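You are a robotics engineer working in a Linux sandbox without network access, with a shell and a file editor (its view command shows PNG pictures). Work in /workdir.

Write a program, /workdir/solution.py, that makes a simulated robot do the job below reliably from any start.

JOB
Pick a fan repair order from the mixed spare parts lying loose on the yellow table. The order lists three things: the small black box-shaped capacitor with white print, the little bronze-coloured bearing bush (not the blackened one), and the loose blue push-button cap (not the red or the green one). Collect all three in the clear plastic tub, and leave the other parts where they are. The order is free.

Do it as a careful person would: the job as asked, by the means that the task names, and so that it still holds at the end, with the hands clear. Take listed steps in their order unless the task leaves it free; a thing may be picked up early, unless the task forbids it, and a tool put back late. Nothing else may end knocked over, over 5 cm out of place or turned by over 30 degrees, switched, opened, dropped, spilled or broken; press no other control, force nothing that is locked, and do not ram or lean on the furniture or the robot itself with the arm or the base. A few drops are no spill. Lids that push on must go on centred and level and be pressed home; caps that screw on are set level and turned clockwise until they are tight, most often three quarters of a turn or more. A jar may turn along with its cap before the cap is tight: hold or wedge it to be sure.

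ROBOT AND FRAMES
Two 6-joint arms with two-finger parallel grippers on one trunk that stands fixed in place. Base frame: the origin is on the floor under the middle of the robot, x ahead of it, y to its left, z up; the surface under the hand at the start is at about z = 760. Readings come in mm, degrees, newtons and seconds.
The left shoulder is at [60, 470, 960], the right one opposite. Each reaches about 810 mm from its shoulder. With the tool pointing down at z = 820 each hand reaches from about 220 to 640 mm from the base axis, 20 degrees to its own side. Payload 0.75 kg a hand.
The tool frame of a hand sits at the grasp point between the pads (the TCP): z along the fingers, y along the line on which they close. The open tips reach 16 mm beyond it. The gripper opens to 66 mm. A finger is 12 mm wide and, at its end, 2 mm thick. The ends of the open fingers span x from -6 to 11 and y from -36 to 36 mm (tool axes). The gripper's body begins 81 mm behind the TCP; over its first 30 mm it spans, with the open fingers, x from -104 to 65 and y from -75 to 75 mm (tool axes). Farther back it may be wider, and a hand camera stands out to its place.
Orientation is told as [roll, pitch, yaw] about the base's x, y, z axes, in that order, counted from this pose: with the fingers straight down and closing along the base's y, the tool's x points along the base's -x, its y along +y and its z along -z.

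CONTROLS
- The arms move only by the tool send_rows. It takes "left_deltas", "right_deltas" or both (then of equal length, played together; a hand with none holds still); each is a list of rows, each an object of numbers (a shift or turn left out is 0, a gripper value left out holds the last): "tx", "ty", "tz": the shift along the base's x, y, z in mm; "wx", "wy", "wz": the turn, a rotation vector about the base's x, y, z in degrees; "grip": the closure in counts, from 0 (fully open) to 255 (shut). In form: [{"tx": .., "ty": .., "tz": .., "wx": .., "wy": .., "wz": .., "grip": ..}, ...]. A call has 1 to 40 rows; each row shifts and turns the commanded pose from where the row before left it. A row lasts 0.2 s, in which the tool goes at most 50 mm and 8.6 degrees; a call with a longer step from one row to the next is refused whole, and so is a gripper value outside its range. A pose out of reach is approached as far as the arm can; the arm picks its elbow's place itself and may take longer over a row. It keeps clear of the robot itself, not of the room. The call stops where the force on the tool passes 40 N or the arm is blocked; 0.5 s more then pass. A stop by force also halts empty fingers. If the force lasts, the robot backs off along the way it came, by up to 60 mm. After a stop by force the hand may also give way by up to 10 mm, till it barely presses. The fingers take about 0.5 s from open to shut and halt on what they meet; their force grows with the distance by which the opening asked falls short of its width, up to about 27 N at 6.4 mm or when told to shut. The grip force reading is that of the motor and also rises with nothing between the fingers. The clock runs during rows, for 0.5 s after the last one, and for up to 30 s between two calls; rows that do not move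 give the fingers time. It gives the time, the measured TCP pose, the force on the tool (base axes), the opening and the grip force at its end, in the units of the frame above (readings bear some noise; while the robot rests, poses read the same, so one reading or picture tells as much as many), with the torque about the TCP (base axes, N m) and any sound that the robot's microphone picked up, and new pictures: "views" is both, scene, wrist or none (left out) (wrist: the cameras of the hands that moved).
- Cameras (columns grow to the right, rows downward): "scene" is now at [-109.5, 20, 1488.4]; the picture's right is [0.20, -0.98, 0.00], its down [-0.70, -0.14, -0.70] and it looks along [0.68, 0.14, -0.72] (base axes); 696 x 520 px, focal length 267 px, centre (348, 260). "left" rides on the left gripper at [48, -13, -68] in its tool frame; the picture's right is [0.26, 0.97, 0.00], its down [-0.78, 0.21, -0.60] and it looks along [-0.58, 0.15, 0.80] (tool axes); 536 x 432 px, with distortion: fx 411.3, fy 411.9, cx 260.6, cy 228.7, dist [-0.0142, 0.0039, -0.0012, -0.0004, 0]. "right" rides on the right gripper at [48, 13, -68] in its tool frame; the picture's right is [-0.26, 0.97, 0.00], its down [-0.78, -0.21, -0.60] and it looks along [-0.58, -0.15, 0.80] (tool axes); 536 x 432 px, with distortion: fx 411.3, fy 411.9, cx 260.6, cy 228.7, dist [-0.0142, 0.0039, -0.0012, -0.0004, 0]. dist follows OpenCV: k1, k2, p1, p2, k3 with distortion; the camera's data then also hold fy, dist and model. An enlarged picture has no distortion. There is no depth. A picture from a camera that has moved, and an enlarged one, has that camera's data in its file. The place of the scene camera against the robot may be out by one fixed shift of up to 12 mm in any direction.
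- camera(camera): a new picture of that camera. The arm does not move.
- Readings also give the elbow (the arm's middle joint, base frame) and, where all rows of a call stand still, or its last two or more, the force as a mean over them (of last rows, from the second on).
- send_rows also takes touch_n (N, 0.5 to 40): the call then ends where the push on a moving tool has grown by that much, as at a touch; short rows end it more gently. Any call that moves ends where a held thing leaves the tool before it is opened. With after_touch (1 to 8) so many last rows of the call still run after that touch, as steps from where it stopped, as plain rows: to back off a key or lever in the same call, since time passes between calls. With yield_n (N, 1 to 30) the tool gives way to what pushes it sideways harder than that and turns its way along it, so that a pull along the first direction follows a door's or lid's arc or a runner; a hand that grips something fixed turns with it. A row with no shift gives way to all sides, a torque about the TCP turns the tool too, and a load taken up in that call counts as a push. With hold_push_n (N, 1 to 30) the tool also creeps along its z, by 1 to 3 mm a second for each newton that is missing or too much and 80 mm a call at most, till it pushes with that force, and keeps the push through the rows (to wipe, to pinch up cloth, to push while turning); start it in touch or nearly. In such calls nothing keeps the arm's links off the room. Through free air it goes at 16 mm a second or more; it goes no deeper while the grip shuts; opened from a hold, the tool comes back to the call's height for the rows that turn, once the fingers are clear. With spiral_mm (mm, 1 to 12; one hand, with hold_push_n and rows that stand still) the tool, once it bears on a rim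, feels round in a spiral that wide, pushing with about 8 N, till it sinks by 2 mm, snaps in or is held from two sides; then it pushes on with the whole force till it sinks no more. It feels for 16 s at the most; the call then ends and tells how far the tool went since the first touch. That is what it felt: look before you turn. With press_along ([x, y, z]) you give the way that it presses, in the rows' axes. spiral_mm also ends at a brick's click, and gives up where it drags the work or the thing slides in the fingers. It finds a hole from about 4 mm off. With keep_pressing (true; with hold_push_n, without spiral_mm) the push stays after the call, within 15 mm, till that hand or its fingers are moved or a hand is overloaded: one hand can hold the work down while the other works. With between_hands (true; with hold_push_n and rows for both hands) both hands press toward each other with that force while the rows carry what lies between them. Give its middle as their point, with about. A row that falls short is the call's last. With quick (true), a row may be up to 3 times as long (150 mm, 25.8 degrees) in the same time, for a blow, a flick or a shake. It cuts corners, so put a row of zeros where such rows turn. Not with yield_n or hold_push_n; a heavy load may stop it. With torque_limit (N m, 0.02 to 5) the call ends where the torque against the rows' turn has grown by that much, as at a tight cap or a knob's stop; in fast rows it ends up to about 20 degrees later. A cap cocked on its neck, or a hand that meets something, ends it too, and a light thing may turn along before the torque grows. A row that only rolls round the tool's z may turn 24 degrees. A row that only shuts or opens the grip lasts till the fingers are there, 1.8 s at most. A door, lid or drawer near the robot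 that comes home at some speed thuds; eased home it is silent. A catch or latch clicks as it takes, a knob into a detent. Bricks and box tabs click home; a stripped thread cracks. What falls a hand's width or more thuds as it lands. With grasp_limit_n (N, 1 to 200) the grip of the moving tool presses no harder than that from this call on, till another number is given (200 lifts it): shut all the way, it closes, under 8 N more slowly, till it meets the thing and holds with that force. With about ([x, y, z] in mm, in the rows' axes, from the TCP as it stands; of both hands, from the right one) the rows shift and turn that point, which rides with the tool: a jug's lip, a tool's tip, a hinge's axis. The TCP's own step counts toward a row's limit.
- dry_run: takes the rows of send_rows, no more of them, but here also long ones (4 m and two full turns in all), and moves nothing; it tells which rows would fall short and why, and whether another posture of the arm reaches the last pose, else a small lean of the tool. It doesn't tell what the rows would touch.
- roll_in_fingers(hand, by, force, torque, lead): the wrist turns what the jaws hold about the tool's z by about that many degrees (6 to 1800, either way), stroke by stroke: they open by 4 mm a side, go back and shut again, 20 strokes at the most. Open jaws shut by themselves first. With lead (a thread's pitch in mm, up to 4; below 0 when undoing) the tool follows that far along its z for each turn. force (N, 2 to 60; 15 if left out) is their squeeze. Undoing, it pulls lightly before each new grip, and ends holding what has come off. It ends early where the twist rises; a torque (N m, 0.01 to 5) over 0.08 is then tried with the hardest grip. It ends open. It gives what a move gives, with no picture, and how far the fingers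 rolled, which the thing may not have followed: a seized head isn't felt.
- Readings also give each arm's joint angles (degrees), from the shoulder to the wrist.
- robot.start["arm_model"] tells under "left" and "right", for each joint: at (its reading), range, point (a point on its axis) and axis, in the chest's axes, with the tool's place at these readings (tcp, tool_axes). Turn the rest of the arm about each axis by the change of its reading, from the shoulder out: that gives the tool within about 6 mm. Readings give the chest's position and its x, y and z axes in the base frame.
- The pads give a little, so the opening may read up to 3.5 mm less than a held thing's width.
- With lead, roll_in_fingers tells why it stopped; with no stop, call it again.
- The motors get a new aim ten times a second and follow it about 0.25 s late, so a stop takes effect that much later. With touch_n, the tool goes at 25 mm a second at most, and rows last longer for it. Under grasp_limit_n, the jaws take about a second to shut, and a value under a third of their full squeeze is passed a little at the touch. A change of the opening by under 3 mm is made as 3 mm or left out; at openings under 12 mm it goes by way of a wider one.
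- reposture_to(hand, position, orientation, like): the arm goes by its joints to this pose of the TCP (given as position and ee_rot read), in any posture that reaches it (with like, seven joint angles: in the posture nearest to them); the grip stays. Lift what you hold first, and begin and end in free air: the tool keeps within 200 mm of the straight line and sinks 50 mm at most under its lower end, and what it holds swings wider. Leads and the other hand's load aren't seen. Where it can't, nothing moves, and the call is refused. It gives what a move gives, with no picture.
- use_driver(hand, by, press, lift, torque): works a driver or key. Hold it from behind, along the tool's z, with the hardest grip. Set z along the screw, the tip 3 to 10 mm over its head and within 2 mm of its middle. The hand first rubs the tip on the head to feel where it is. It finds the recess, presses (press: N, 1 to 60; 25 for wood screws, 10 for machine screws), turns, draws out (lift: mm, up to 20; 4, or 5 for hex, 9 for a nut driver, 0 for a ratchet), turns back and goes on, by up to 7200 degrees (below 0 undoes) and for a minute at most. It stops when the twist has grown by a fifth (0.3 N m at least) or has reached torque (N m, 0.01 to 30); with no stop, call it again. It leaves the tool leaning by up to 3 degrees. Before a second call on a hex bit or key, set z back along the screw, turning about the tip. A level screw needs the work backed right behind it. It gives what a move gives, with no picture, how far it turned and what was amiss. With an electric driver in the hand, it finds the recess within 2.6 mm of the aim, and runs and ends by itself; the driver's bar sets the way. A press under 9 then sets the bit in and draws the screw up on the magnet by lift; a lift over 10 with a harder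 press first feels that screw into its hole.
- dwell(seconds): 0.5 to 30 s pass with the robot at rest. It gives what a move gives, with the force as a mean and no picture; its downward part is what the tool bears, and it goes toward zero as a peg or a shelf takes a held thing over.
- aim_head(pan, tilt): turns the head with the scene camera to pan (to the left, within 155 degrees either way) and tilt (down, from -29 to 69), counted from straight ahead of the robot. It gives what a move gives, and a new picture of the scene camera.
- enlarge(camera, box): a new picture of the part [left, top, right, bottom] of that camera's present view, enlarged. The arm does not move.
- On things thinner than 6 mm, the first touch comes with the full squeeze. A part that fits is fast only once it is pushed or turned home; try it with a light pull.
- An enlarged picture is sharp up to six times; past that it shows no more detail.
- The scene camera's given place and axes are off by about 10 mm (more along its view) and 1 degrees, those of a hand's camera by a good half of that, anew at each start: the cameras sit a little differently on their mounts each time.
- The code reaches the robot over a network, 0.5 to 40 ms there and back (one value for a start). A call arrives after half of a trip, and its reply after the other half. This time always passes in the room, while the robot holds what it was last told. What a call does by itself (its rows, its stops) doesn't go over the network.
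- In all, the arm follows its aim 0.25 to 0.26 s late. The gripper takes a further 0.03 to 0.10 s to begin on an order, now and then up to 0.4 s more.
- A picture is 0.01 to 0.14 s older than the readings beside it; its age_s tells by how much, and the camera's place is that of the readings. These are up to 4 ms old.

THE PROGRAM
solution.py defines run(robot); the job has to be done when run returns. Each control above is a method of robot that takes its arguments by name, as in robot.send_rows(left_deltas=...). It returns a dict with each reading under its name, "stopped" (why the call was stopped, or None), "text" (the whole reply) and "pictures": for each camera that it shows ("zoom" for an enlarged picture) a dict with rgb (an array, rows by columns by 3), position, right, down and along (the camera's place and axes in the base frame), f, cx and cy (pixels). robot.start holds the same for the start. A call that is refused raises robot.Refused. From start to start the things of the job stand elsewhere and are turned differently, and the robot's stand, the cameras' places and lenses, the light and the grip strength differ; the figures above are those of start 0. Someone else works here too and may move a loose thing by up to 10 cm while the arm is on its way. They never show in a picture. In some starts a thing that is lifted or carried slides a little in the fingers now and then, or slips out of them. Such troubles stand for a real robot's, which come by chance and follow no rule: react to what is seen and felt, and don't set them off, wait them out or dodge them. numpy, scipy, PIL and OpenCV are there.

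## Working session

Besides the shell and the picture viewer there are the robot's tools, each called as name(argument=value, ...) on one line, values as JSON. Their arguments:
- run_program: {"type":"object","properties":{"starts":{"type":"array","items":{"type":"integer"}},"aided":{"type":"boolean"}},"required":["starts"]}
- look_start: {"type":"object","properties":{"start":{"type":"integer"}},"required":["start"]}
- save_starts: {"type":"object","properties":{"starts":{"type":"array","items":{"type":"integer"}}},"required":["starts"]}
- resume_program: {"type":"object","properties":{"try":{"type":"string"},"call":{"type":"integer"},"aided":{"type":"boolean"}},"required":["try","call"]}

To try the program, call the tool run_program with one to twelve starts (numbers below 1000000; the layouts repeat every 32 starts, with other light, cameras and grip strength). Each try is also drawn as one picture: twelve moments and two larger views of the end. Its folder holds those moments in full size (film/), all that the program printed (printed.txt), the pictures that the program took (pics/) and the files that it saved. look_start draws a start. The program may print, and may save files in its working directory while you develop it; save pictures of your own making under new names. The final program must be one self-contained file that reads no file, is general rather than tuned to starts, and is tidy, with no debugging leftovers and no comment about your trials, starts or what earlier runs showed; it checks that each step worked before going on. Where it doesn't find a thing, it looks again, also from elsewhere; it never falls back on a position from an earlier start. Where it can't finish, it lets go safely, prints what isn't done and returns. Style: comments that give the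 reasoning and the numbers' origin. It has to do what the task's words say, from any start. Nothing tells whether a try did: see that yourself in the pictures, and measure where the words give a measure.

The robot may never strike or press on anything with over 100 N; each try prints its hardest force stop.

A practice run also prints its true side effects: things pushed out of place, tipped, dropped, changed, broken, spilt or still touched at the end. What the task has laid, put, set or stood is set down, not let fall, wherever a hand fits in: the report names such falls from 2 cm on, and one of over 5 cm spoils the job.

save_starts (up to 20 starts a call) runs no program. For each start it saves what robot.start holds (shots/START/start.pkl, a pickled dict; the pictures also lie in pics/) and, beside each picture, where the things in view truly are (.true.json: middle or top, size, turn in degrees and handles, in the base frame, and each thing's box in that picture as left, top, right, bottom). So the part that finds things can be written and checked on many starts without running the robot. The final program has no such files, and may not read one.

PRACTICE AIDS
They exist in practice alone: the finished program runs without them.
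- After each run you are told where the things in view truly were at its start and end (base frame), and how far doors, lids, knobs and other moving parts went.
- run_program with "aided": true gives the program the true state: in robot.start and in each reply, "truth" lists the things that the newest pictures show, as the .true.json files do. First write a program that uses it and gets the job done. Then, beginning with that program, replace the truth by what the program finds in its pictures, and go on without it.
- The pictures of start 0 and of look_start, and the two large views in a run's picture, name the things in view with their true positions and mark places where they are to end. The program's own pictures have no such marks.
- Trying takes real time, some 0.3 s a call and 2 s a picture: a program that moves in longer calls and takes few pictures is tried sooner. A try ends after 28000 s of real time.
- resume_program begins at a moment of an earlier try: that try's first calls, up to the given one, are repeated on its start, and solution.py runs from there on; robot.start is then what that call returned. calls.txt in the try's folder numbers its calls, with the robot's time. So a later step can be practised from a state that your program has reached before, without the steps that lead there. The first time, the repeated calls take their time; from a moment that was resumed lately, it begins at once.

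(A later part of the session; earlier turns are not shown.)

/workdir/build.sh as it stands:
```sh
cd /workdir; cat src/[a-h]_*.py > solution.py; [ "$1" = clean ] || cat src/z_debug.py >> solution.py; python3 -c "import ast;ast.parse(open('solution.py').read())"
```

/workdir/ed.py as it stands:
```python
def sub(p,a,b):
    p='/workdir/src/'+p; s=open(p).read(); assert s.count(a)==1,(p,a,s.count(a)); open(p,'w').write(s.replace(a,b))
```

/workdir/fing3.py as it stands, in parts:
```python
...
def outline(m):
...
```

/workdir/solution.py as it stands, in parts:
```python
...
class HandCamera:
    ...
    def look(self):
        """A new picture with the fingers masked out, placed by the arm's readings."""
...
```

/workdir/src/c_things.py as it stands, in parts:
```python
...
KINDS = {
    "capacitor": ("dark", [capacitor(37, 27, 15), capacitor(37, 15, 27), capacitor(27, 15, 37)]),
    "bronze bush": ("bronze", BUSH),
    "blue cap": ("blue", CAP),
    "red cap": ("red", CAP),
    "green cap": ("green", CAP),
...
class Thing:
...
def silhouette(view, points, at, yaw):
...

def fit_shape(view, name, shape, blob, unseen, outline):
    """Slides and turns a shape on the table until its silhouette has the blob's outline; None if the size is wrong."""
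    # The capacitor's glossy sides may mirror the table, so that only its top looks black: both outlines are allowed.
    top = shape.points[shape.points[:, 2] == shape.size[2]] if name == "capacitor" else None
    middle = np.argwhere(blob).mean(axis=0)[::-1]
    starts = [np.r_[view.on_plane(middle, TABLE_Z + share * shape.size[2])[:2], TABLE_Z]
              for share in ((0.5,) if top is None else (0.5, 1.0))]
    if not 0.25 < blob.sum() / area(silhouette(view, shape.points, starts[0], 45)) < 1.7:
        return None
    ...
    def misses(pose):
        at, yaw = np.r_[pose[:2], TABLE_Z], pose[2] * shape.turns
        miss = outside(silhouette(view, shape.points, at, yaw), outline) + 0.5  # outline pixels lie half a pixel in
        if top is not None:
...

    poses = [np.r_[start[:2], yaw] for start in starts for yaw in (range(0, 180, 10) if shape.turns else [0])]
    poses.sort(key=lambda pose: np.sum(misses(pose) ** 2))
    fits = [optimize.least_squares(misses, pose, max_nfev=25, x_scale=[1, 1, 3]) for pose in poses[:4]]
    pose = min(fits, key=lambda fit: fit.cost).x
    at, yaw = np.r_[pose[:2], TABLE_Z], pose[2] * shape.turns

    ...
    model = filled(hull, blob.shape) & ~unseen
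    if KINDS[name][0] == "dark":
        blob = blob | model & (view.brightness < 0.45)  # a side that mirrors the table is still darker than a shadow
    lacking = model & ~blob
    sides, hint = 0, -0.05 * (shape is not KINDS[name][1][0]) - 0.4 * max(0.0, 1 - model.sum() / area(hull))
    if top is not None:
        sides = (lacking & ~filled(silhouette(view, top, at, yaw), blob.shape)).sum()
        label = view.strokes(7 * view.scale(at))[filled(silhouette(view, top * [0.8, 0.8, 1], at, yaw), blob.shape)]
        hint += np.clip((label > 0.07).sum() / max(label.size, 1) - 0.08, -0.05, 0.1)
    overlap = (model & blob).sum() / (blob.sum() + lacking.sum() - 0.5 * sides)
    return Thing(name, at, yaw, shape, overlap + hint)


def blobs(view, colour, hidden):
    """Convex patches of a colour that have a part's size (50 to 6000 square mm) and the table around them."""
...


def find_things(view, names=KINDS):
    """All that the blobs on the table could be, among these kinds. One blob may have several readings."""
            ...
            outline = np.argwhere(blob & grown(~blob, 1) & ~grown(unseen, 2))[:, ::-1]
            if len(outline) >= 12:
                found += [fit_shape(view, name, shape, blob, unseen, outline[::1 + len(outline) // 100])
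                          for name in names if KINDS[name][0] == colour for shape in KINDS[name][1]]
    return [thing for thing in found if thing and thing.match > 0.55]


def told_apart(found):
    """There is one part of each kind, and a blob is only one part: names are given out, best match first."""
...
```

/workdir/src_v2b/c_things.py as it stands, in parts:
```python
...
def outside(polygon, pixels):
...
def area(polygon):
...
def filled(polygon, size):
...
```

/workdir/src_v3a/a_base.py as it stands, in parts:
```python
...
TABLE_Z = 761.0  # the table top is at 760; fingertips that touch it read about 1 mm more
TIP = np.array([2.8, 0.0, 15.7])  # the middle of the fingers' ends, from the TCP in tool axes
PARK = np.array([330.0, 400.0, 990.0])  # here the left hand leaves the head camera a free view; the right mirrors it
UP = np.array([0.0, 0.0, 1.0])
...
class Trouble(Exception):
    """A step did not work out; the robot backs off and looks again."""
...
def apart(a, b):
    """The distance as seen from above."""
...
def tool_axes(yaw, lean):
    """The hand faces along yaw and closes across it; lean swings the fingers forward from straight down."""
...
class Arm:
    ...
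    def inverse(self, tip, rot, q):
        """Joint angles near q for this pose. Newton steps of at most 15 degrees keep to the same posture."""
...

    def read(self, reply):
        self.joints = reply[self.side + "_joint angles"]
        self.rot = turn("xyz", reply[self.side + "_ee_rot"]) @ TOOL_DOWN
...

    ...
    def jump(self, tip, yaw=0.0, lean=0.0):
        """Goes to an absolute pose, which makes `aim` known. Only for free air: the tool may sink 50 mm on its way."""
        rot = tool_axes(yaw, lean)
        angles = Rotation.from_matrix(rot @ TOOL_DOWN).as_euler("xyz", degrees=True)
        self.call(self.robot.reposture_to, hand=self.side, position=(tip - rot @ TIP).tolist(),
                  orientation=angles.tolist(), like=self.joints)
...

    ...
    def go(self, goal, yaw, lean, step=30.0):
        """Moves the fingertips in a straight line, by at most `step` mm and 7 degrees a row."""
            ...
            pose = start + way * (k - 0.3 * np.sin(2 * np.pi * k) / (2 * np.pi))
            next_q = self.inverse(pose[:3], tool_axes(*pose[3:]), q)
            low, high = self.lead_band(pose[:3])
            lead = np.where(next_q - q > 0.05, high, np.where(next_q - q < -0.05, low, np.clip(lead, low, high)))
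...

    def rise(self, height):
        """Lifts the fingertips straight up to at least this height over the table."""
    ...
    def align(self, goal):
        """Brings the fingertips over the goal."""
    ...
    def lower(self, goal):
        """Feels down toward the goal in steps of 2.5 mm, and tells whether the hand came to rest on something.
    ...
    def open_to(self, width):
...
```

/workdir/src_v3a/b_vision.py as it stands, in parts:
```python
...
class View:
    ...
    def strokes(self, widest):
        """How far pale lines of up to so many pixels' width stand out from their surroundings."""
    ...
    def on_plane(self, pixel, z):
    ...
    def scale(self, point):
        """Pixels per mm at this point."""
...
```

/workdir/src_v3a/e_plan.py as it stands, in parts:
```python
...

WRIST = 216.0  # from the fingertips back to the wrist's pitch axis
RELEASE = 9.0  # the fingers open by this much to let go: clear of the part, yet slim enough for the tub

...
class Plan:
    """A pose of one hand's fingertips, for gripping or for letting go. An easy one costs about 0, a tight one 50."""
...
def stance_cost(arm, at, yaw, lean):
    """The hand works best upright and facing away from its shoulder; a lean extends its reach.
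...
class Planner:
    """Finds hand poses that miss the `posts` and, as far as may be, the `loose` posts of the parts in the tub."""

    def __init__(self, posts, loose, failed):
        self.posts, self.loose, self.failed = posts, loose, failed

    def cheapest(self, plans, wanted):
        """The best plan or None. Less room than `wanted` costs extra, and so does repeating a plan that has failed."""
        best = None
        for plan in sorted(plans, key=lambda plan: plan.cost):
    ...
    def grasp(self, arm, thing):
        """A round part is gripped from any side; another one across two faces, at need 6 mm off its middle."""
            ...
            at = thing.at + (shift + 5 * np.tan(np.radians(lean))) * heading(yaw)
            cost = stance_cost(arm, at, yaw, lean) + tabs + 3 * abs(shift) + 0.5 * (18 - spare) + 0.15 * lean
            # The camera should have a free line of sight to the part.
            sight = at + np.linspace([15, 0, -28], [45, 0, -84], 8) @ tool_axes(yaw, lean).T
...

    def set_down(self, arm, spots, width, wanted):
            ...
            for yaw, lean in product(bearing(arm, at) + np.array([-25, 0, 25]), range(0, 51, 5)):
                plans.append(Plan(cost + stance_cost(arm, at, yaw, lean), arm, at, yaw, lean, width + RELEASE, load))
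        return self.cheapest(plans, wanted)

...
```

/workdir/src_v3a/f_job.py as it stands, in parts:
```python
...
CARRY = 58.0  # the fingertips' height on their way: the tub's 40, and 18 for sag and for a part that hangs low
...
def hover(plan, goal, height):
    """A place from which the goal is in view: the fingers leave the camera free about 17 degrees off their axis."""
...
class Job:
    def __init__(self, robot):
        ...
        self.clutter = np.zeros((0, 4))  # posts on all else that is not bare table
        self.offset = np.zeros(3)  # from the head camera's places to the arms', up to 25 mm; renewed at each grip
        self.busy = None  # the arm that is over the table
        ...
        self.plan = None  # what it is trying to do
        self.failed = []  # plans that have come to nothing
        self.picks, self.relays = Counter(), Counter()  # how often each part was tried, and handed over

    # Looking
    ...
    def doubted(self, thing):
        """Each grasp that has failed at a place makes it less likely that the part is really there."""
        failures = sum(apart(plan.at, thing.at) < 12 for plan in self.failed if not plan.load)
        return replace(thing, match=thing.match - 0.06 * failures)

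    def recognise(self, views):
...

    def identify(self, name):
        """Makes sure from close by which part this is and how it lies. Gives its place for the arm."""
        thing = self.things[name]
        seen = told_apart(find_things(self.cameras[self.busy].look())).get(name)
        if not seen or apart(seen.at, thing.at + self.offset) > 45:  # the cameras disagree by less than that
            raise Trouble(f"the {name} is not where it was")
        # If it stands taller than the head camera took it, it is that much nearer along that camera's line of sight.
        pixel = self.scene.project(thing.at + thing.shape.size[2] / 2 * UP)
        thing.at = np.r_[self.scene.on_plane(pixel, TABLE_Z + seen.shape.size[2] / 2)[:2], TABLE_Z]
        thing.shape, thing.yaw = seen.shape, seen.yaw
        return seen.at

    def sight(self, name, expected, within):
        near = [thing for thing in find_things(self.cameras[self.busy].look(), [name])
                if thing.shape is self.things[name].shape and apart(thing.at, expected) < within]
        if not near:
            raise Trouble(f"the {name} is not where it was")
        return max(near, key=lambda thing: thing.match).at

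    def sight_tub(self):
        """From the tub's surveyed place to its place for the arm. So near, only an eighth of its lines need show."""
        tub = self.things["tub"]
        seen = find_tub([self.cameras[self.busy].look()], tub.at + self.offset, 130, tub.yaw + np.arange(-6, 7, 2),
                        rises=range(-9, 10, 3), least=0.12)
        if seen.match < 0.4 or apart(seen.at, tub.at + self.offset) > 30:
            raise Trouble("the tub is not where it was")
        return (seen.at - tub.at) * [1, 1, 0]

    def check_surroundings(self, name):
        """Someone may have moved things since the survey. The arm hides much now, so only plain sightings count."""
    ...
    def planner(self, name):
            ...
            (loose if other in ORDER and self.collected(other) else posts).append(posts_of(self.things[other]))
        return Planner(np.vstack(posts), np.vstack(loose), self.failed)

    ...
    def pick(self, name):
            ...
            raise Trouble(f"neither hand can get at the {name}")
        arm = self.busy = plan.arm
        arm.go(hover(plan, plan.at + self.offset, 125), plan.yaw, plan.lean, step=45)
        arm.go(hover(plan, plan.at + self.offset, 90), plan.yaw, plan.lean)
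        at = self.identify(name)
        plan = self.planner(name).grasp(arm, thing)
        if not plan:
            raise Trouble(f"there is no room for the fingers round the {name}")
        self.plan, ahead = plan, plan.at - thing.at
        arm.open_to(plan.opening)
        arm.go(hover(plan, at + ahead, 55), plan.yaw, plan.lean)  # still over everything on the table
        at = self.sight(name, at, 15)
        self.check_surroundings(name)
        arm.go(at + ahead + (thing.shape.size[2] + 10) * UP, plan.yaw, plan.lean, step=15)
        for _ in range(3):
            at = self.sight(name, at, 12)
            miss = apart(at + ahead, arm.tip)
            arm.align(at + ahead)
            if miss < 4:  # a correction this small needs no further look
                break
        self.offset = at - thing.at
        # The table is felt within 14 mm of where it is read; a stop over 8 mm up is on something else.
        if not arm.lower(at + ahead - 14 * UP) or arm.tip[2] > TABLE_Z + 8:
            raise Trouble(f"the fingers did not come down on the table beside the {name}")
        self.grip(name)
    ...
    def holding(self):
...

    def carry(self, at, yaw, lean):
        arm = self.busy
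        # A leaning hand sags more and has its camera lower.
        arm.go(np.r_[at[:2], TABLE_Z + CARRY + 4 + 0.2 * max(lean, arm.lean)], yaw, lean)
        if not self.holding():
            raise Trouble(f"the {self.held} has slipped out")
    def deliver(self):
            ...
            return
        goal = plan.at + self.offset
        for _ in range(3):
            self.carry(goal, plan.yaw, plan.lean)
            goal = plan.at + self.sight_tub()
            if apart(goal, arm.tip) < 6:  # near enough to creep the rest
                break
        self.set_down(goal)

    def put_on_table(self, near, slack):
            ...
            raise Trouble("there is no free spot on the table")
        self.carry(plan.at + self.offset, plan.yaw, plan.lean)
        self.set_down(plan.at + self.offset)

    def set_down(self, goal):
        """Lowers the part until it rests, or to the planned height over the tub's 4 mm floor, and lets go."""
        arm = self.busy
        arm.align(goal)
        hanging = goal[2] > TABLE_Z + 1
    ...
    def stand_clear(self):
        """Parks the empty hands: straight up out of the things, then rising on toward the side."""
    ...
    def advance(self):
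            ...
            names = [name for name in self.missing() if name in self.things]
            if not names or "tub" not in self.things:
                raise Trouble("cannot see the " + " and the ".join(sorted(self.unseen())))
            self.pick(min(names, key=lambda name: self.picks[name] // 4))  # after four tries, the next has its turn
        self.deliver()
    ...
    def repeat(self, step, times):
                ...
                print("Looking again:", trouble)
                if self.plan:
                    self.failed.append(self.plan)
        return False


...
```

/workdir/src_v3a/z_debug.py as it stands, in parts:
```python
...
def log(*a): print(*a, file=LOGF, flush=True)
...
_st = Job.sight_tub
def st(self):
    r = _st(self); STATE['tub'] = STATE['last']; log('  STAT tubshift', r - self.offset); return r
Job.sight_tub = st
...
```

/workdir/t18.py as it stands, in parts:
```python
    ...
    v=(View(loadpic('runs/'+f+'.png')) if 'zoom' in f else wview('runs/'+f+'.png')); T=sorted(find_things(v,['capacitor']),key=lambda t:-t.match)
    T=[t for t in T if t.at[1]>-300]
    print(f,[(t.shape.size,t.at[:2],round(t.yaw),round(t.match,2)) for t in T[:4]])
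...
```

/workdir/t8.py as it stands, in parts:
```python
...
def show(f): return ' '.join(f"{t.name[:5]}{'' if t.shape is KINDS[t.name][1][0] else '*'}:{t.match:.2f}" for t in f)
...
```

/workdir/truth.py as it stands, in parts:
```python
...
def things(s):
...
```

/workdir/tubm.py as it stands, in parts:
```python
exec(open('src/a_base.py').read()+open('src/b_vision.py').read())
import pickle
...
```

```bash
cd /workdir && python3 - <<'EOF'
from ed import sub
# reach
sub('e_plan.py','''WRIST = 216.0  # from the fingertips back to the wrist's pitch axis
''','')
sub('a_base.py','''PARK = np.array''','''WRIST = 216.0  # from the fingertips back to the wrist's pitch axis
PARK = np.array''')
sub('a_base.py','''    def read(self, reply):
''','''    def in_reach(self, tip, rot):
        """Draws a place in toward the shoulder until the wrist is at most 592 mm out; at 606 the arm is straight."""
        wrist = tip - WRIST * rot[:, 2] - self.shoulder
        return tip - wrist * max(0.0, 1 - 592 / np.linalg.norm(wrist))

    def read(self, reply):
''')
sub('a_base.py','''        rot = tool_axes(yaw, lean)
        angles =''','''        rot = tool_axes(yaw, lean)
        tip = self.in_reach(tip, rot)
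        angles =''')
sub('a_base.py','''            next_q = self.inverse(pose[:3], tool_axes(*pose[3:]), q)
''','''            rot = tool_axes(*pose[3:])
            next_q = self.inverse(self.in_reach(pose[:3], rot), rot, q)
''')
# planner with offset
sub('e_plan.py','''    """Finds hand poses that miss the `posts` and, as far as may be, the `loose` posts of the parts in the tub."""

    def __init__(self, posts, loose, failed):
        self.posts, self.loose, self.failed = posts, loose, failed
''','''    """Finds hand poses that miss the `posts` and, as far as may be, the `loose` posts of the parts in the tub.

    Places are as the head camera sees them; for the arms they lie `offset` farther on.
    """

    def __init__(self, posts, loose, failed, offset):
        self.posts, self.loose, self.failed, self.offset = posts, loose, failed, offset
''')
sub('e_plan.py','''            cost = stance_cost(arm, at, yaw, lean) + tabs + 3 * abs(shift) + 0.5 * (18 - spare) + 0.15 * lean
''','''            cost = stance_cost(arm, at + self.offset, yaw, lean) + 0.15 * lean
            cost += tabs + 3 * abs(shift) + 0.5 * (18 - spare)
''')
sub('e_plan.py','''                plans.append(Plan(cost + stance_cost(arm, at, yaw, lean), arm, at, yaw, lean, width + RELEASE, load))
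''','''                stance = stance_cost(arm, at + self.offset, yaw, lean)
                plans.append(Plan(cost + stance, arm, at, yaw, lean, width + RELEASE, load))
''')
sub('f_job.py','''np.vstack(loose), self.failed)''','''np.vstack(loose), self.failed, self.offset)''')
sub('f_job.py','''# from the head camera's places to the arms', up to 25 mm; renewed at each grip''','''# from the head camera's places to the arms', up to 45 mm; renewed at each look''')
sub('f_job.py','''        self.failed = []  # plans that have come to nothing
''','''        self.failed = []  # plans that have come to nothing
        self.doubts = []  # places where a grasp has come to nothing
''')
sub('f_job.py','''        failures = sum(apart(plan.at, thing.at) < 12 for plan in self.failed if not plan.load)
        return replace(thing, match=thing.match - 0.06 * failures)
''','''        return replace(thing, match=thing.match - 0.06 * sum(apart(at, thing.at) < 12 for at in self.doubts))
''')
sub('f_job.py','''                if self.plan:
                    self.failed.append(self.plan)
''','''                if self.plan:
                    self.failed.append(self.plan)
                    self.doubts += [] if self.plan.load else [self.plan.at]
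''')
sub('f_job.py','''            if not names or "tub" not in self.things:
''','''            if not names or "tub" not in self.things:
                self.doubts = []  # if it is nowhere else, a doubted thing may have been the part after all
''')
sub('f_job.py','''    def identify(self, name):
        """Makes sure from close by which part this is and how it lies. Gives its place for the arm."""
        thing = self.things[name]
        seen = told_apart(find_things(self.cameras[self.busy].look())).get(name)
        if not seen or apart(seen.at, thing.at + self.offset) > 45:  # the cameras disagree by less than that
            raise Trouble(f"the {name} is not where it was")
''','''    def compare(self, seen, limit):
        """Renews the offset from a thing that a hand camera has seen.

        A change beyond the limit means that the thing has been moved, unless it keeps coming up and the offset was
        wrong. So it ends the round, but 15 mm of it are taken over.
        """
        change = (seen.at - self.things[seen.name].at - self.offset) * [1, 1, 0]
        size = np.linalg.norm(change)
        self.offset = self.offset + change * (15 / size if size > limit else 1)
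        if size > limit:
            raise Trouble(f"the {seen.name} is not where it was")

    def identify(self, name):
        """Makes sure from close by which part this is, where it is and how it lies."""
        thing = self.things[name]
        seen = told_apart(find_things(self.cameras[self.busy].look())).get(name)
        if not seen:
            raise Trouble(f"the {name} is not in view")
''')
sub('f_job.py','''        thing.shape, thing.yaw = seen.shape, seen.yaw
        return seen.at

    def sight(self, name, expected, within):
        near = [thing for thing in find_things(self.cameras[self.busy].look(), [name])
                if thing.shape is self.things[name].shape and apart(thing.at, expected) < within]
        if not near:
            raise Trouble(f"the {name} is not where it was")
        return max(near, key=lambda thing: thing.match).at

    def sight_tub(self):
        """From the tub's surveyed place to its place for the arm. So near, only an eighth of its lines need show."""
''','''        thing.shape, thing.yaw = seen.shape, seen.yaw
        self.compare(seen, 45)

    def sight(self, name):
        """Follows the identified part as the hand comes nearer. From one look to the next it seems to shift a little."""
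        thing = self.things[name]
        near = [seen for seen in find_things(self.cameras[self.busy].look(), [name])
                if seen.shape is thing.shape and apart(seen.at, thing.at + self.offset) < 15]
        if not near:
            raise Trouble(f"the {name} is not where it was")
        self.compare(max(near, key=lambda seen: seen.match), 15)

    def sight_tub(self):
        """Finds the tub from just over its rim. So near, only an eighth of its lines need show."""
''')
sub('f_job.py','''        if seen.match < 0.4 or apart(seen.at, tub.at + self.offset) > 30:
            raise Trouble("the tub is not where it was")
        return (seen.at - tub.at) * [1, 1, 0]
''','''        if seen.match < 0.4:
            raise Trouble("the tub is not in view")
        self.compare(seen, 30)
''')
sub('f_job.py','''        at = self.identify(name)
        plan = self.planner(name).grasp(arm, thing)
        if not plan:
            raise Trouble(f"there is no room for the fingers round the {name}")
        self.plan, ahead = plan, plan.at - thing.at
        arm.open_to(plan.opening)
        arm.go(hover(plan, at + ahead, 55), plan.yaw, plan.lean)  # still over everything on the table
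        at = self.sight(name, at, 15)
        self.check_surroundings(name)
        arm.go(at + ahead + (thing.shape.size[2] + 10) * UP, plan.yaw, plan.lean, step=15)
        for _ in range(3):
            at = self.sight(name, at, 12)
            miss = apart(at + ahead, arm.tip)
            arm.align(at + ahead)
            if miss < 4:  # a correction this small needs no further look
                break
        self.offset = at - thing.at
        # The table is felt within 14 mm of where it is read; a stop over 8 mm up is on something else.
        if not arm.lower(at + ahead - 14 * UP) or arm.tip[2] > TABLE_Z + 8:
''','''        self.identify(name)
        plan = self.planner(name).grasp(arm, thing)
        if not plan:
            raise Trouble(f"there is no room for the fingers round the {name}")
        self.plan = plan
        arm.open_to(plan.opening)
        arm.go(hover(plan, plan.at + self.offset, 55), plan.yaw, plan.lean)  # still over everything on the table
        self.sight(name)
        self.check_surroundings(name)
        arm.go(plan.at + self.offset + (thing.shape.size[2] + 10) * UP, plan.yaw, plan.lean, step=15)
        for _ in range(3):
            self.sight(name)
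            miss = apart(plan.at + self.offset, arm.tip)
            arm.align(plan.at + self.offset)
            if miss < 4:  # a correction this small needs no further look
                break
        # The table is felt within 14 mm of where it is read; a stop over 8 mm up is on something else.
        if not arm.lower(plan.at + self.offset - 14 * UP) or arm.tip[2] > TABLE_Z + 8:
''')
sub('f_job.py','''        goal = plan.at + self.offset
        for _ in range(3):
            self.carry(goal, plan.yaw, plan.lean)
            goal = plan.at + self.sight_tub()
            if apart(goal, arm.tip) < 6:  # near enough to creep the rest
                break
        self.set_down(goal)
''','''        for _ in range(3):
            self.carry(plan)
            self.sight_tub()
            if apart(plan.at + self.offset, arm.tip) < 6:  # near enough to creep the rest
                break
        self.set_down(plan)
''')
sub('f_job.py','''    def carry(self, at, yaw, lean):
        arm = self.busy
        # A leaning hand sags more and has its camera lower.
        arm.go(np.r_[at[:2], TABLE_Z + CARRY + 4 + 0.2 * max(lean, arm.lean)], yaw, lean)
''','''    def carry(self, plan):
        arm = self.busy
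        height = CARRY + 4 + 0.2 * max(plan.lean, arm.lean)  # a leaning hand sags more and has its camera lower
        arm.go(np.r_[(plan.at + self.offset)[:2], TABLE_Z + height], plan.yaw, plan.lean)
''')
sub('f_job.py','''        self.carry(plan.at + self.offset, plan.yaw, plan.lean)
        self.set_down(plan.at + self.offset)

    def set_down(self, goal):
        """Lowers the part until it rests, or to the planned height over the tub's 4 mm floor, and lets go."""
        arm = self.busy
''','''        self.carry(plan)
        self.set_down(plan)

    def set_down(self, plan):
        """Lowers the part until it rests, or to the planned height over the tub's 4 mm floor, and lets go."""
        arm, goal = self.busy, plan.at + self.offset
''')
sub('f_job.py','''        arm = self.busy
        if not (self.held and self.holding()):
            self.held = None
            self.stand_clear()
            return
        arm.rise(CARRY)
        aside''','''        arm = self.busy
        if self.held:
            arm.rise(CARRY)  # by then, the fingers have shut if the part has slipped out
        if not (self.held and self.holding()):
            self.held = None
            self.stand_clear()
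            return
        aside''')
sub('f_job.py','''            self.carry(plan.at + self.offset, plan.yaw, plan.lean)

    def advance''','''            self.carry(plan)

    def advance''')
sub('c_things.py','''        sides = (lacking & ~filled(silhouette(view, top, at, yaw), blob.shape)).sum()
        label''','''        sides = (lacking & ~filled(silhouette(view, top, at, yaw), blob.shape)).sum()
    if top is not None and usual:
        label''')
sub('c_things.py','''    sides, hint = 0, -0.05 * (shape is not KINDS[name][1][0]) - 0.4 * max(0.0, 1 - model.sum() / area(hull))
''','''    usual = shape is KINDS[name][1][0]
    sides, hint = 0, -0.05 * (not usual) - 0.4 * max(0.0, 1 - model.sum() / area(hull))
''')
sub('z_debug.py','''    r = _st(self); STATE['tub'] = STATE['last']; log('  STAT tubshift', r - self.offset); return r''','''    o = self.offset; _st(self); STATE['tub'] = STATE['last']; log('  STAT tubshift', self.offset - o, 'offset', self.offset)''')
EOF
cat fault_slip.py; grep -n "def hover" -B12 -A6 src/f_job.py | head -5; sh build.sh; python3 -c "import ast;ast.parse(open('solution.py').read())"; (time python3 t16.py tmp/s3.pkl tmp/s2.pkl) 2>&1 | tail -60
```

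```text
_carry = Job.carry; DROPPED = set()
def carry(self, at, yaw, lean):
    arm = self.busy
    if self.held not in DROPPED:
        DROPPED.add(self.held); k = 0.35
        _carry(self, arm.tip + k * (at - arm.tip), arm.yaw + k * (yaw - arm.yaw), arm.lean + k * (lean - arm.lean))
        log('FAULT drop', self.held, arm.tip)
        arm.open_to(arm.width + 5); arm.send([{"grip": 255}], grasp_limit_n=SQUEEZE_N); arm.aim = None
        raise Trouble('injected slip')
    _carry(self, at, yaw, lean)
Job.carry = carry
2-
3-# ---------------------------------------------------------------------------------------------------------------
4-# The job
5-# ---------------------------------------------------------------------------------------------------------------
6-
runs/010_start30/pics/008_zoom.png blackened bush (array([420.1, 279. ]), np.float64(0.79)) (array([420.1, 279. ]), np.float64(0.9))
runs/010_start30/pics/016_zoom.png guard nut None (array([ 257.1, -365.4]), np.float64(0.78))
runs/010_start30/pics/214_zoom.png guard nut None (array([ 257.1, -365.8]), np.float64(0.82))
runs/010_start30/pics/216_zoom.png blackened bush (array([420.2, 279. ]), np.float64(0.82)) (array([420.2, 279. ]), np.float64(0.91))
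runs/011_start40/pics/008_zoom.png blackened bush (array([320.4, 231.1]), np.float64(0.78)) (array([320.4, 231.1]), np.float64(0.86))
runs/011_start40/pics/299_zoom.png capacitor None (array([ 524.9, -634. ]), np.float64(0.74))
runs/011_start40/pics/301_zoom.png blackened bush (array([320.3, 231.4]), np.float64(0.79)) (array([320.3, 231.4]), np.float64(0.89))
runs/011_start42/pics/007_zoom.png blackened bush (array([271.4, 129.8]), np.float64(0.75)) (array([271.4, 129.8]), np.float64(0.82))
runs/011_start42/pics/008_zoom.png blackened bush (array([270.7, 130.5]), np.float64(0.74)) (array([270.7, 130.5]), np.float64(0.82))
runs/011_start42/pics/016_zoom.png blackened bush None (array([ 597. , -572.1]), np.float64(0.79))
runs/011_start42/pics/211_zoom.png blackened bush (array([271.2, 129.8]), np.float64(0.78)) (array([271.2, 129.8]), np.float64(0.84))
runs/011_start42/pics/212_zoom.png blackened bush (array([271. , 130.2]), np.float64(0.74)) (array([271. , 130.2]), np.float64(0.83))
runs/011_start44/pics/007_zoom.png blackened bush None (array([323.4,  63.5]), np.float64(0.78))
runs/011_start44/pics/008_zoom.png blackened bush (array([323.9,  63.7]), np.float64(0.72)) (array([323.9,  63.7]), np.float64(0.78))
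runs/011_start44/pics/016_zoom.png blackened bush None (array([ 204. , -203.5]), np.float64(0.7))
runs/011_start44/pics/235_zoom.png blackened bush (array([323.4,  63.8]), np.float64(0.7)) (array([ 211. , -208.9]), np.float64(0.93))
runs/011_start44/pics/236_zoom.png blackened bush (array([324.1,  63.5]), np.float64(0.76)) (array([324.1,  63.5]), np.float64(0.82))
runs/011_start46/pics/008_zoom.png blackened bush (array([332.2, 177.8]), np.float64(0.72)) (array([332.2, 177.8]), np.float64(0.83))
runs/011_start46/pics/197_zoom.png blackened bush (array([332.3, 177.8]), np.float64(0.74)) (array([332.3, 177.8]), np.float64(0.84))
runs/011_start47/pics/007_zoom.png blackened bush (array([266.2, 129.3]), np.float64(0.8)) (array([266.2, 129.3]), np.float64(0.88))
runs/011_start47/pics/008_zoom.png blackened bush (array([266.2, 129.4]), np.float64(0.82)) (array([266.2, 129.4]), np.float64(0.89))
runs/011_start47/pics/219_zoom.png blackened bush (array([266.1, 129.4]), np.float64(0.78)) (array([266.1, 129.4]), np.float64(0.85))
runs/011_start47/pics/220_zoom.png blackened bush (array([266.2, 129.4]), np.float64(0.82)) (array([266.2, 129.4]), np.float64(0.88))
runs/011_start50/pics/007_zoom.png blackened bush None (array([224.8, -30.1]), np.float64(0.94))
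runs/011_start50/pics/008_zoom.png blackened bush (array([332.9, 270.8]), np.float64(0.85)) (array([224.6, -24. ]), np.float64(0.99))
runs/011_start50/pics/016_zoom.png blackened bush None (array([224.3, -26.9]), np.float64(0.96))
runs/011_start50/pics/193_zoom.png blackened bush None (array([224.6, -28.2]), np.float64(0.94))
runs/011_start50/pics/194_zoom.png blackened bush (array([332.7, 270.9]), np.float64(0.83)) (array([224.7, -24.3]), np.float64(0.98))
runs/011_start51/pics/007_zoom.png blackened bush None (array([371.1, 135.5]), np.float64(0.76))
runs/011_start51/pics/008_zoom.png blackened bush (array([371.4, 134.9]), np.float64(0.74)) (array([371.4, 134.9]), np.float64(0.81))
runs/011_start51/pics/016_zoom.png capacitor (array([ 223. , -341.3]), np.float64(0.73)) (array([ 217.7, -340.4]), np.float64(0.77))
runs/011_start51/pics/225_zoom.png blackened bush None (array([371.2, 135.1]), np.float64(0.71))
runs/011_start51/pics/226_zoom.png blackened bush (array([371.6, 134.8]), np.float64(0.73)) (array([371.6, 134.8]), np.float64(0.81))
runs/011_start52/pics/007_zoom.png blackened bush (array([306.9,  75.5]), np.float64(0.71)) (array([306.9,  75.5]), np.float64(0.79))
runs/011_start52/pics/007_zoom.png capacitor None (array([ 625.8, -435.6]), np.float64(0.86))
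runs/011_start52/pics/008_zoom.png blackened bush (array([307. ,  75.3]), np.float64(0.75)) (array([307. ,  75.3]), np.float64(0.82))
runs/011_start52/pics/215_zoom.png blackened bush (array([307.1,  75.6]), np.float64(0.71)) (array([307.1,  75.6]), np.float64(0.79))
runs/011_start52/pics/216_zoom.png blackened bush (array([307. ,  75.4]), np.float64(0.73)) (array([307. ,  75.4]), np.float64(0.83))
runs/011_start54/pics/007_zoom.png blackened bush (array([266.9, 131.6]), np.float64(0.76)) (array([266.9, 131.6]), np.float64(0.84))
runs/011_start54/pics/008_zoom.png blackened bush (array([267. , 131.5]), np.float64(0.74)) (array([267. , 131.5]), np.float64(0.86))
runs/011_start54/pics/318_zoom.png blackened bush (array([266.9, 131.8]), np.float64(0.75)) (array([266.9, 131.8]), np.float64(0.84))
runs/011_start54/pics/319_zoom.png blackened bush (array([266.9, 131.2]), np.float64(0.75)) (array([266.9, 131.2]), np.float64(0.85))
runs/011_start55/pics/006_zoom.png capacitor (array([ 220.7, -324.4]), np.float64(0.72)) (array([ 223.1, -328.8]), np.float64(0.87))
runs/011_start55/pics/008_zoom.png blackened bush None (array([367.7, 280.4]), np.float64(0.79))
runs/011_start55/pics/016_zoom.png capacitor None (array([ 218.6, -315.9]), np.float64(0.82))
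runs/011_start55/pics/447_zoom.png capacitor (array([ 221.3, -324. ]), np.float64(0.72)) (array([ 222.8, -326.8]), np.float64(0.86))
runs/011_start55/pics/449_zoom.png blackened bush None (array([367.7, 279.7]), np.float64(0.8))
runs/011_start56/pics/007_zoom.png blackened bush (array([256.3, 138.3]), np.float64(0.81)) (array([256.3, 138.3]), np.float64(0.87))
runs/011_start56/pics/228_zoom.png blackened bush (array([256.4, 138.2]), np.float64(0.81)) (array([256.4, 138.2]), np.float64(0.86))
runs/011_start56/pics/229_zoom.png blackened bush (array([256.5, 138. ]), np.float64(0.83)) (array([256.5, 138. ]), np.float64(0.88))
runs/011_start57/pics/006_zoom.png blackened bush (array([ 657.6, -453.4]), np.float64(0.8)) (array([ 657.4, -453. ]), np.float64(0.86))
runs/011_start57/pics/008_zoom.png blackened bush (array([338.9,  87. ]), np.float64(0.76)) (array([ 225.8, -192.1]), np.float64(0.88))
runs/011_start57/pics/009_zoom.png blackened bush (array([339.3,  87.5]), np.float64(0.78)) (array([339.3,  87.5]), np.float64(0.83))
runs/011_start57/pics/222_zoom.png blackened bush (array([ 656.7, -453. ]), np.float64(0.81)) (array([ 656.7, -453. ]), np.float64(0.87))
runs/011_start57/pics/223_zoom.png blackened bush (array([ 657.5, -452.3]), np.float64(0.81)) (array([ 657.5, -452.3]), np.float64(0.91))
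runs/011_start57/pics/224_zoom.png blackened bush (array([338.9,  87.4]), np.float64(0.79)) (array([338.9,  87.4]), np.float64(0.84))

real	0m41.598s
user	1m21.132s
sys	0m0.403s
```

```bash
cd /workdir && python3 - <<'EOF'
from ed import sub
sub('c_things.py','''    if KINDS[name][0] == "dark":
        blob = blob | model & (view.brightness < 0.45)  # a side that mirrors the table is still darker than a shadow
''','')
sub('c_things.py','''        sides = (lacking & ~filled(silhouette(view, top, at, yaw), blob.shape)).sum()
    if top is not None and usual:
        label''','''        # A side that is not black counts half against it, and not at all if it is darker than any shadow.
        sides = view.brightness[lacking & ~filled(silhouette(view, top, at, yaw), blob.shape)]
        mirroring = np.where(sides < 0.45, 1.0, 0.5).sum()
        label''')
sub('c_things.py','''    usual = shape is KINDS[name][1][0]
    sides, hint = 0, -0.05 * (not usual) - 0.4 * max(0.0, 1 - model.sum() / area(hull))
''','''    mirroring, hint = 0, -0.05 * (shape is not KINDS[name][1][0]) - 0.4 * max(0.0, 1 - model.sum() / area(hull))
''')
sub('c_things.py','''lacking.sum() - 0.5 * sides)''','''lacking.sum() - mirroring)''')
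EOF
python3 t18.py 015_start3/pics/053_zoom 015_start3/pics/065_zoom 015_start3/pics/058_right 015_start3/pics/070_right; python3 t16.py tmp/s3.pkl tmp/s2.pkl 2>&1 | tail -40
```

```text
015_start3/pics/053_zoom [(array([37., 15., 27.]), array([ 284.6, -135.4]), 149, np.float64(0.75)), (array([27., 15., 37.]), array([ 283.8, -135.2]), 147, np.float64(0.74))]
015_start3/pics/065_zoom [(array([27., 15., 37.]), array([ 283. , -137.4]), 143, np.float64(0.78)), (array([37., 15., 27.]), array([ 288.5, -139.2]), 148, np.float64(0.72))]
015_start3/pics/058_right [(array([27., 15., 37.]), array([ 305.9, -137.7]), 143, np.float64(0.82)), (array([37., 15., 27.]), array([ 313. , -142.8]), 143, np.float64(0.67))]
015_start3/pics/070_right [(array([27., 15., 37.]), array([ 292. , -132.5]), 143, np.float64(0.82)), (array([37., 15., 27.]), array([ 291.4, -130.3]), 143, np.float64(0.69))]
runs/009_start4/pics/248_zoom.png capacitor (array([474.7, -41.5]), np.float64(0.95)) (array([474.6, -38.4]), np.float64(0.95))
runs/009_start9/pics/006_zoom.png capacitor (array([ 522.2, -188.4]), np.float64(0.94)) (array([ 516.7, -187. ]), np.float64(0.89))
runs/010_start11/pics/203_zoom.png capacitor (array([ 209.8, -298.8]), np.float64(0.76)) (array([ 207.9, -355.7]), np.float64(0.74))
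runs/010_start13/pics/278_zoom.png capacitor (array([ 192.2, -347.5]), np.float64(0.73)) (array([ 189.2, -346.8]), np.float64(0.75))
runs/011_start52/pics/007_zoom.png capacitor None (array([ 625.8, -435.6]), np.float64(0.82))
runs/011_start55/pics/016_zoom.png capacitor None (array([ 221.3, -315.9]), np.float64(0.72))
```

```bash
cd /workdir && python3 - <<'EOF'
from ed import sub
sub('c_things.py','''    poses = [np.r_[start[:2], yaw] for start in starts for yaw in (range(0, 180, 10) if shape.turns else [0])]
    poses.sort(key=lambda pose: np.sum(misses(pose) ** 2))
    fits = [optimize.least_squares(misses, pose, max_nfev=25, x_scale=[1, 1, 3]) for pose in poses[:4]]
''','''    fits = []
    for start in starts:
        poses = [np.r_[start[:2], yaw] for yaw in (range(0, 180, 10) if shape.turns else [0])]
        poses.sort(key=lambda pose: np.sum(misses(pose) ** 2))
        fits += [optimize.least_squares(misses, pose, max_nfev=25, x_scale=[1, 1, 3]) for pose in poses[:4]]
''')
EOF
python3 t18.py 015_start3/pics/053_zoom 015_start3/pics/065_zoom 015_start3/pics/058_right 015_start3/pics/070_right; python3 t16.py tmp/s3.pkl tmp/s2.pkl 2>&1 | tail -40;  sed -i "s/^    T=\[t for t in T if t.at\[1\]>-300\]$//" t18.py; python3 t18.py 009_start4/pics/248_zoom 009_start9/pics/006_zoom 011_start52/pics/007_zoom 011_start55/pics/016_zoom
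```

```text
015_start3/pics/053_zoom [(array([37., 15., 27.]), array([ 284.6, -135.4]), 149, np.float64(0.75)), (array([27., 15., 37.]), array([ 283.8, -135.2]), 147, np.float64(0.74))]
015_start3/pics/065_zoom [(array([27., 15., 37.]), array([ 283. , -137.4]), 143, np.float64(0.78)), (array([37., 15., 27.]), array([ 288.5, -139.2]), 148, np.float64(0.72))]
015_start3/pics/058_right [(array([27., 15., 37.]), array([ 305.9, -137.7]), 143, np.float64(0.82)), (array([37., 15., 27.]), array([ 313. , -142.8]), 143, np.float64(0.67))]
015_start3/pics/070_right [(array([27., 15., 37.]), array([ 292. , -132.5]), 143, np.float64(0.82)), (array([37., 15., 27.]), array([ 291.4, -130.3]), 143, np.float64(0.69))]
runs/009_start9/pics/006_zoom.png capacitor (array([ 522.2, -188.4]), np.float64(0.94)) (array([ 516.7, -187. ]), np.float64(0.89))
runs/010_start11/pics/203_zoom.png capacitor (array([ 209.8, -298.8]), np.float64(0.76)) (array([ 207.9, -355.7]), np.float64(0.74))
runs/010_start13/pics/278_zoom.png capacitor (array([ 192.2, -347.5]), np.float64(0.73)) (array([ 189.2, -346.8]), np.float64(0.75))
runs/010_start13/pics/279_zoom.png capacitor (array([470.8,  79.8]), np.float64(0.95)) (array([468. ,  81.7]), np.float64(0.93))
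runs/011_start55/pics/016_zoom.png capacitor None (array([ 221.3, -315.9]), np.float64(0.72))
009_start4/pics/248_zoom [(array([37., 27., 15.]), array([474.7, -41.5]), 26, np.float64(0.95)), (array([27., 15., 37.]), array([471.2, -36.2]), 36, np.float64(0.85)), (array([37., 15., 27.]), array([474.4, -35. ]), 23, np.float64(0.77))]
009_start9/pics/006_zoom [(array([37., 15., 27.]), array([ 516.7, -187. ]), 91, np.float64(0.89)), (array([37., 27., 15.]), array([ 515.5, -183.4]), 0, np.float64(0.84)), (array([37., 27., 15.]), array([ 547.4, -381.1]), 163, np.float64(0.75)), (array([27., 15., 37.]), array([ 537.1, -375. ]), 28, np.float64(0.69))]
011_start52/pics/007_zoom [(array([37., 27., 15.]), array([ 620.5, -426.7]), 121, np.float64(0.69))]
011_start55/pics/016_zoom [(array([37., 27., 15.]), array([ 489.6, -246.1]), -7, np.float64(0.74)), (array([37., 27., 15.]), array([ 221.3, -315.9]), 187, np.float64(0.72)), (array([27., 15., 37.]), array([ 215.9, -311.1]), 7, np.float64(0.69)), (array([37., 15., 27.]), array([ 216.2, -316.2]), 7, np.float64(0.68))]
```

View /workdir/tmp/m.png

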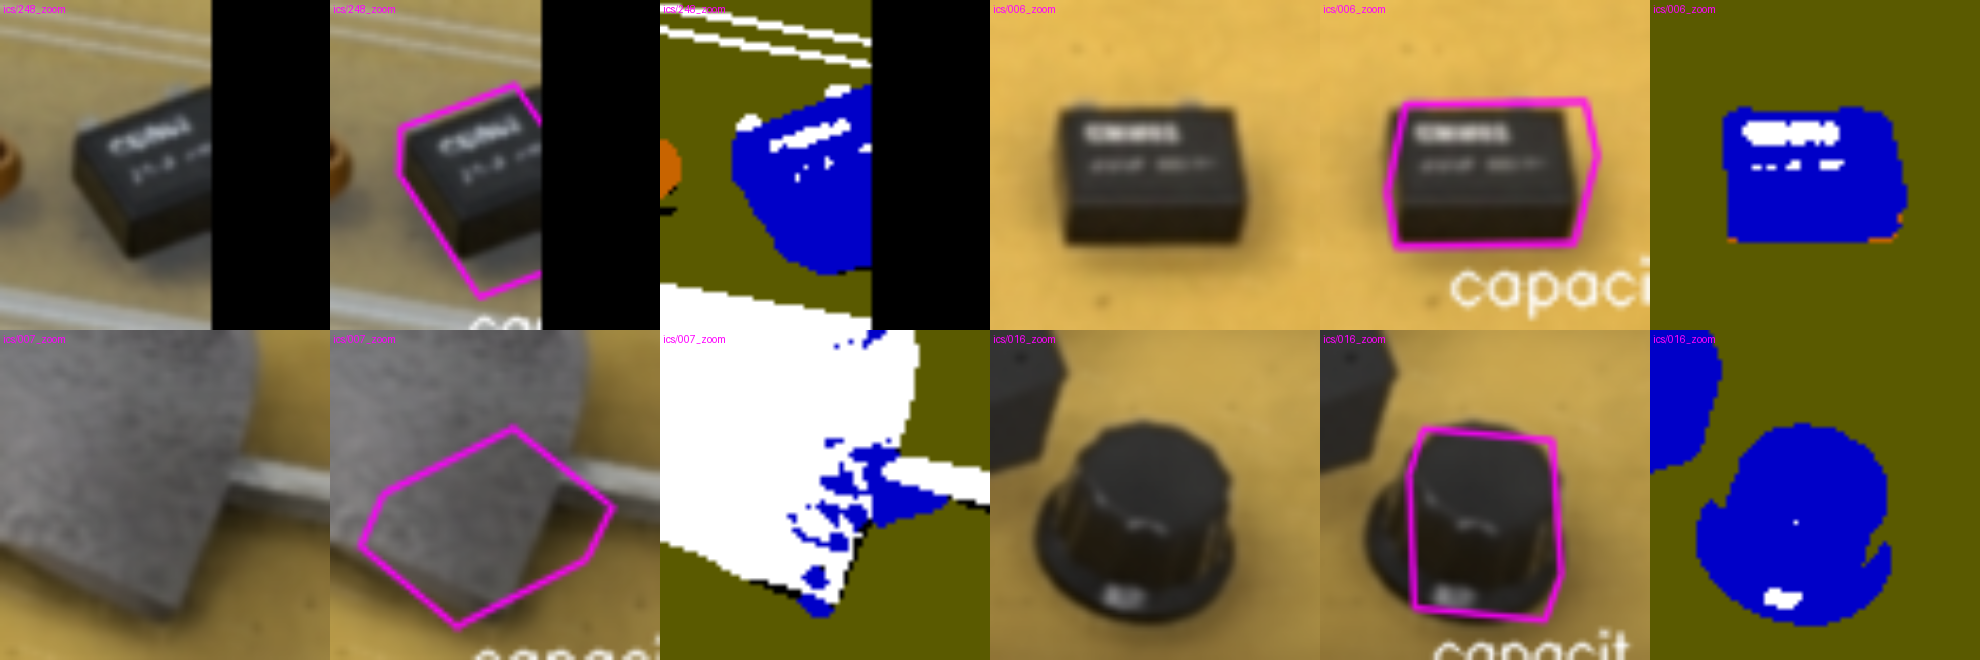

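```bash
cd /workdir && python3 - <<'EOF'
s=open('src/c_things.py').read()
a=s.index('def fit_shape'); b=s.index('def blobs')
new='''def glossy_top(name, shape):
    """The corners of the capacitor's top. Its glossy sides may mirror the table, so that only the top looks black."""
    return shape.points[shape.points[:, 2] == shape.size[2]] if name == "capacitor" else None


def fit_pose(view, shape, top, start, outline):
    """Slides and turns a shape on the table until its silhouette, or else its top, has this outline."""
    soft = 1.0 + view.scale(start)  # misses of over a pixel and a millimetre count as outliers

    def misses(pose):
        at, yaw = start + np.r_[pose[:2], 0], pose[2] * shape.turns
        miss = outside(silhouette(view, shape.points, at, yaw), outline) + 0.5  # outline pixels lie half a pixel in
        if top is not None:
            top_miss = outside(silhouette(view, top, at, yaw), outline) + 0.5
            miss = np.minimum(abs(miss), np.hypot(top_miss, 0.3 * soft))
        return np.arctan(miss / soft)

    poses = [np.array([0, 0, yaw], float) for yaw in (range(0, 180, 10) if shape.turns else [0])]
    poses.sort(key=lambda pose: np.sum(misses(pose) ** 2))
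    fits = [optimize.least_squares(misses, pose, max_nfev=25, x_scale=[1, 1, 3]) for pose in poses[:4]]
    pose = min(fits, key=lambda fit: fit.cost).x
    return start + np.r_[pose[:2], 0], pose[2] * shape.turns


def judged(view, name, shape, at, yaw, blob, unseen):
    """The thing at this pose. Its match is the overlap of model and blob, about 0.9 for the right shape.

    Close calls go to the usual way of resting and to a shape in full view.
    """
    hull, top = silhouette(view, shape.points, at, yaw), glossy_top(name, shape)
    model = filled(hull, blob.shape) & ~unseen
    lacking = np.float32(model & ~blob)
    usual = shape is KINDS[name][1][0]
    hint = -0.05 * (not usual) - 0.4 * max(0.0, 1 - model.sum() / area(hull))
    if top is not None:
        # A side that is not black counts half against it, and not at all if it is still darker than a shadow.
        lacking *= np.where(filled(silhouette(view, top, at, yaw), blob.shape), 1, 0.5 * (view.brightness > 0.45))
        # White print covers 15 % of its largest face, and tells it from the knob.
        label = view.strokes(7 * view.scale(at))[filled(silhouette(view, top * [0.8, 0.8, 1], at, yaw), blob.shape)]
        hint += np.clip((label > 0.07).sum() / max(label.size, 1) - 0.08, -0.05, 0.1) if usual else -0.03
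    return Thing(name, at, yaw, shape, (model & blob).sum() / (blob.sum() + lacking.sum()) + hint)


def readings(view, name, shape, blob, unseen, outline):
    """What a blob of about the right size is as this shape: taken as the whole of it, or as only its top."""
    top, middle = glossy_top(name, shape), np.argwhere(blob).mean(axis=0)[::-1]
    for share in (0.5,) if top is None else (0.5, 1.0):
        start = np.r_[view.on_plane(middle, TABLE_Z + share * shape.size[2])[:2], TABLE_Z]
        if 0.28 < blob.sum() / area(silhouette(view, shape.points, start, 45)) < (1.7 if share < 1 else 0.9):
            yield judged(view, name, shape, *fit_pose(view, shape, top, start, outline), blob, unseen)


'''
s=s[:a]+new+s[b:]
s=s.replace('''            if len(outline) >= 12:
                found += [fit_shape(view, name, shape, blob, unseen, outline[::1 + len(outline) // 100])
                          for name in names if KINDS[name][0] == colour for shape in KINDS[name][1]]
    return [thing for thing in found if thing and thing.match > 0.55]''','''            for name in names:
                for shape in KINDS[name][1] if KINDS[name][0] == colour and len(outline) >= 12 else []:
                    found += readings(view, name, shape, blob, unseen, outline[::1 + len(outline) // 100])
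    return [thing for thing in found if thing.match > 0.55]''')
open('src/c_things.py','w').write(s)
EOF
python3 t18.py 015_start3/pics/053_zoom 015_start3/pics/065_zoom 015_start3/pics/058_right 015_start3/pics/070_right | sed 's/array//g; s/np.float64//g'; time python3 t16.py tmp/s3.pkl tmp/s2.pkl 2>&1 | tail -40; ls tmp/*.pkl
```

```text
015_start3/pics/053_zoom [(([37., 27., 15.]), ([ 366. , -390.5]), 145, (0.79)), (([37., 15., 27.]), ([ 284.6, -135.4]), 149, (0.77)), (([37., 15., 27.]), ([ 284.6, -135.4]), 149, (0.77)), (([27., 15., 37.]), ([ 283.8, -135.2]), 147, (0.76))]
015_start3/pics/065_zoom [(([27., 15., 37.]), ([ 283. , -137.4]), 143, (0.8)), (([27., 15., 37.]), ([ 283. , -137.4]), 144, (0.8)), (([37., 27., 15.]), ([ 365.9, -390.2]), 148, (0.79)), (([37., 27., 15.]), ([ 358.7, -383. ]), 130, (0.76))]
015_start3/pics/058_right [(([27., 15., 37.]), ([ 305.9, -137.7]), 143, (0.84)), (([37., 15., 27.]), ([ 313. , -142.8]), 143, (0.69)), (([27., 15., 37.]), ([ 317.1, -146.3]), 142, (0.59)), (([37., 15., 27.]), ([ 306.9, -138.2]), 143, (0.58))]
015_start3/pics/070_right [(([27., 15., 37.]), ([ 292. , -132.5]), 143, (0.84)), (([27., 15., 37.]), ([ 292. , -132.5]), 143, (0.84)), (([37., 15., 27.]), ([ 289. , -128.4]), 143, (0.76)), (([37., 15., 27.]), ([ 291.4, -130.3]), 143, (0.71))]
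runs/009_start1/pics/230_zoom.png capacitor (array([ 223.3, -255.6]), np.float64(0.84)) (array([ 223.9, -260.3]), np.float64(0.76))
runs/009_start1/pics/231_zoom.png capacitor (array([216.9,  20.3]), np.float64(0.72)) (array([216.9,  20.3]), np.float64(0.78))
runs/009_start2/pics/257_zoom.png capacitor None (array([ 237.1, -366.9]), np.float64(0.71))
runs/009_start4/pics/248_zoom.png capacitor (array([474.7, -41.5]), np.float64(0.95)) (array([474.6, -38.4]), np.float64(0.95))
runs/010_start1/pics/016_zoom.png capacitor (array([ 223.1, -255.2]), np.float64(0.82)) (array([ 224.2, -259.9]), np.float64(0.78))
runs/010_start1/pics/279_zoom.png capacitor (array([ 222.8, -254.9]), np.float64(0.91)) (array([ 224.1, -259.4]), np.float64(0.84))
runs/010_start13/pics/016_zoom.png capacitor (array([ 189.8, -288.6]), np.float64(0.84)) (array([ 198.4, -294.4]), np.float64(0.82))
runs/010_start13/pics/278_zoom.png capacitor (array([ 192.2, -347.5]), np.float64(0.73)) (array([ 189.2, -346.8]), np.float64(0.77))
runs/010_start16/pics/016_zoom.png capacitor (array([ 223.6, -285.1]), np.float64(0.88)) (array([ 226.2, -289.1]), np.float64(0.84))
runs/010_start16/pics/208_zoom.png capacitor (array([ 223.7, -285.3]), np.float64(0.92)) (array([ 228.8, -354.1]), np.float64(0.88))
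runs/010_start28/pics/006_zoom.png capacitor None (array([ 542.1, -654.7]), np.float64(0.7))
runs/011_start40/pics/299_zoom.png capacitor None (array([ 524.9, -634. ]), np.float64(0.71))
runs/011_start51/pics/016_zoom.png capacitor (array([ 223. , -341.3]), np.float64(0.73)) None
runs/011_start52/pics/007_zoom.png capacitor None (array([ 632.7, -442.2]), np.float64(0.72))
runs/011_start55/pics/016_zoom.png capacitor None (array([ 221.3, -315.9]), np.float64(0.72))
tmp/g0.pkl
tmp/g1.pkl
tmp/s0.pkl
tmp/s1.pkl
tmp/s2.pkl
tmp/s3.pkl
real	0m51.099s
user	1m40.323s
sys	0m0.393s
```

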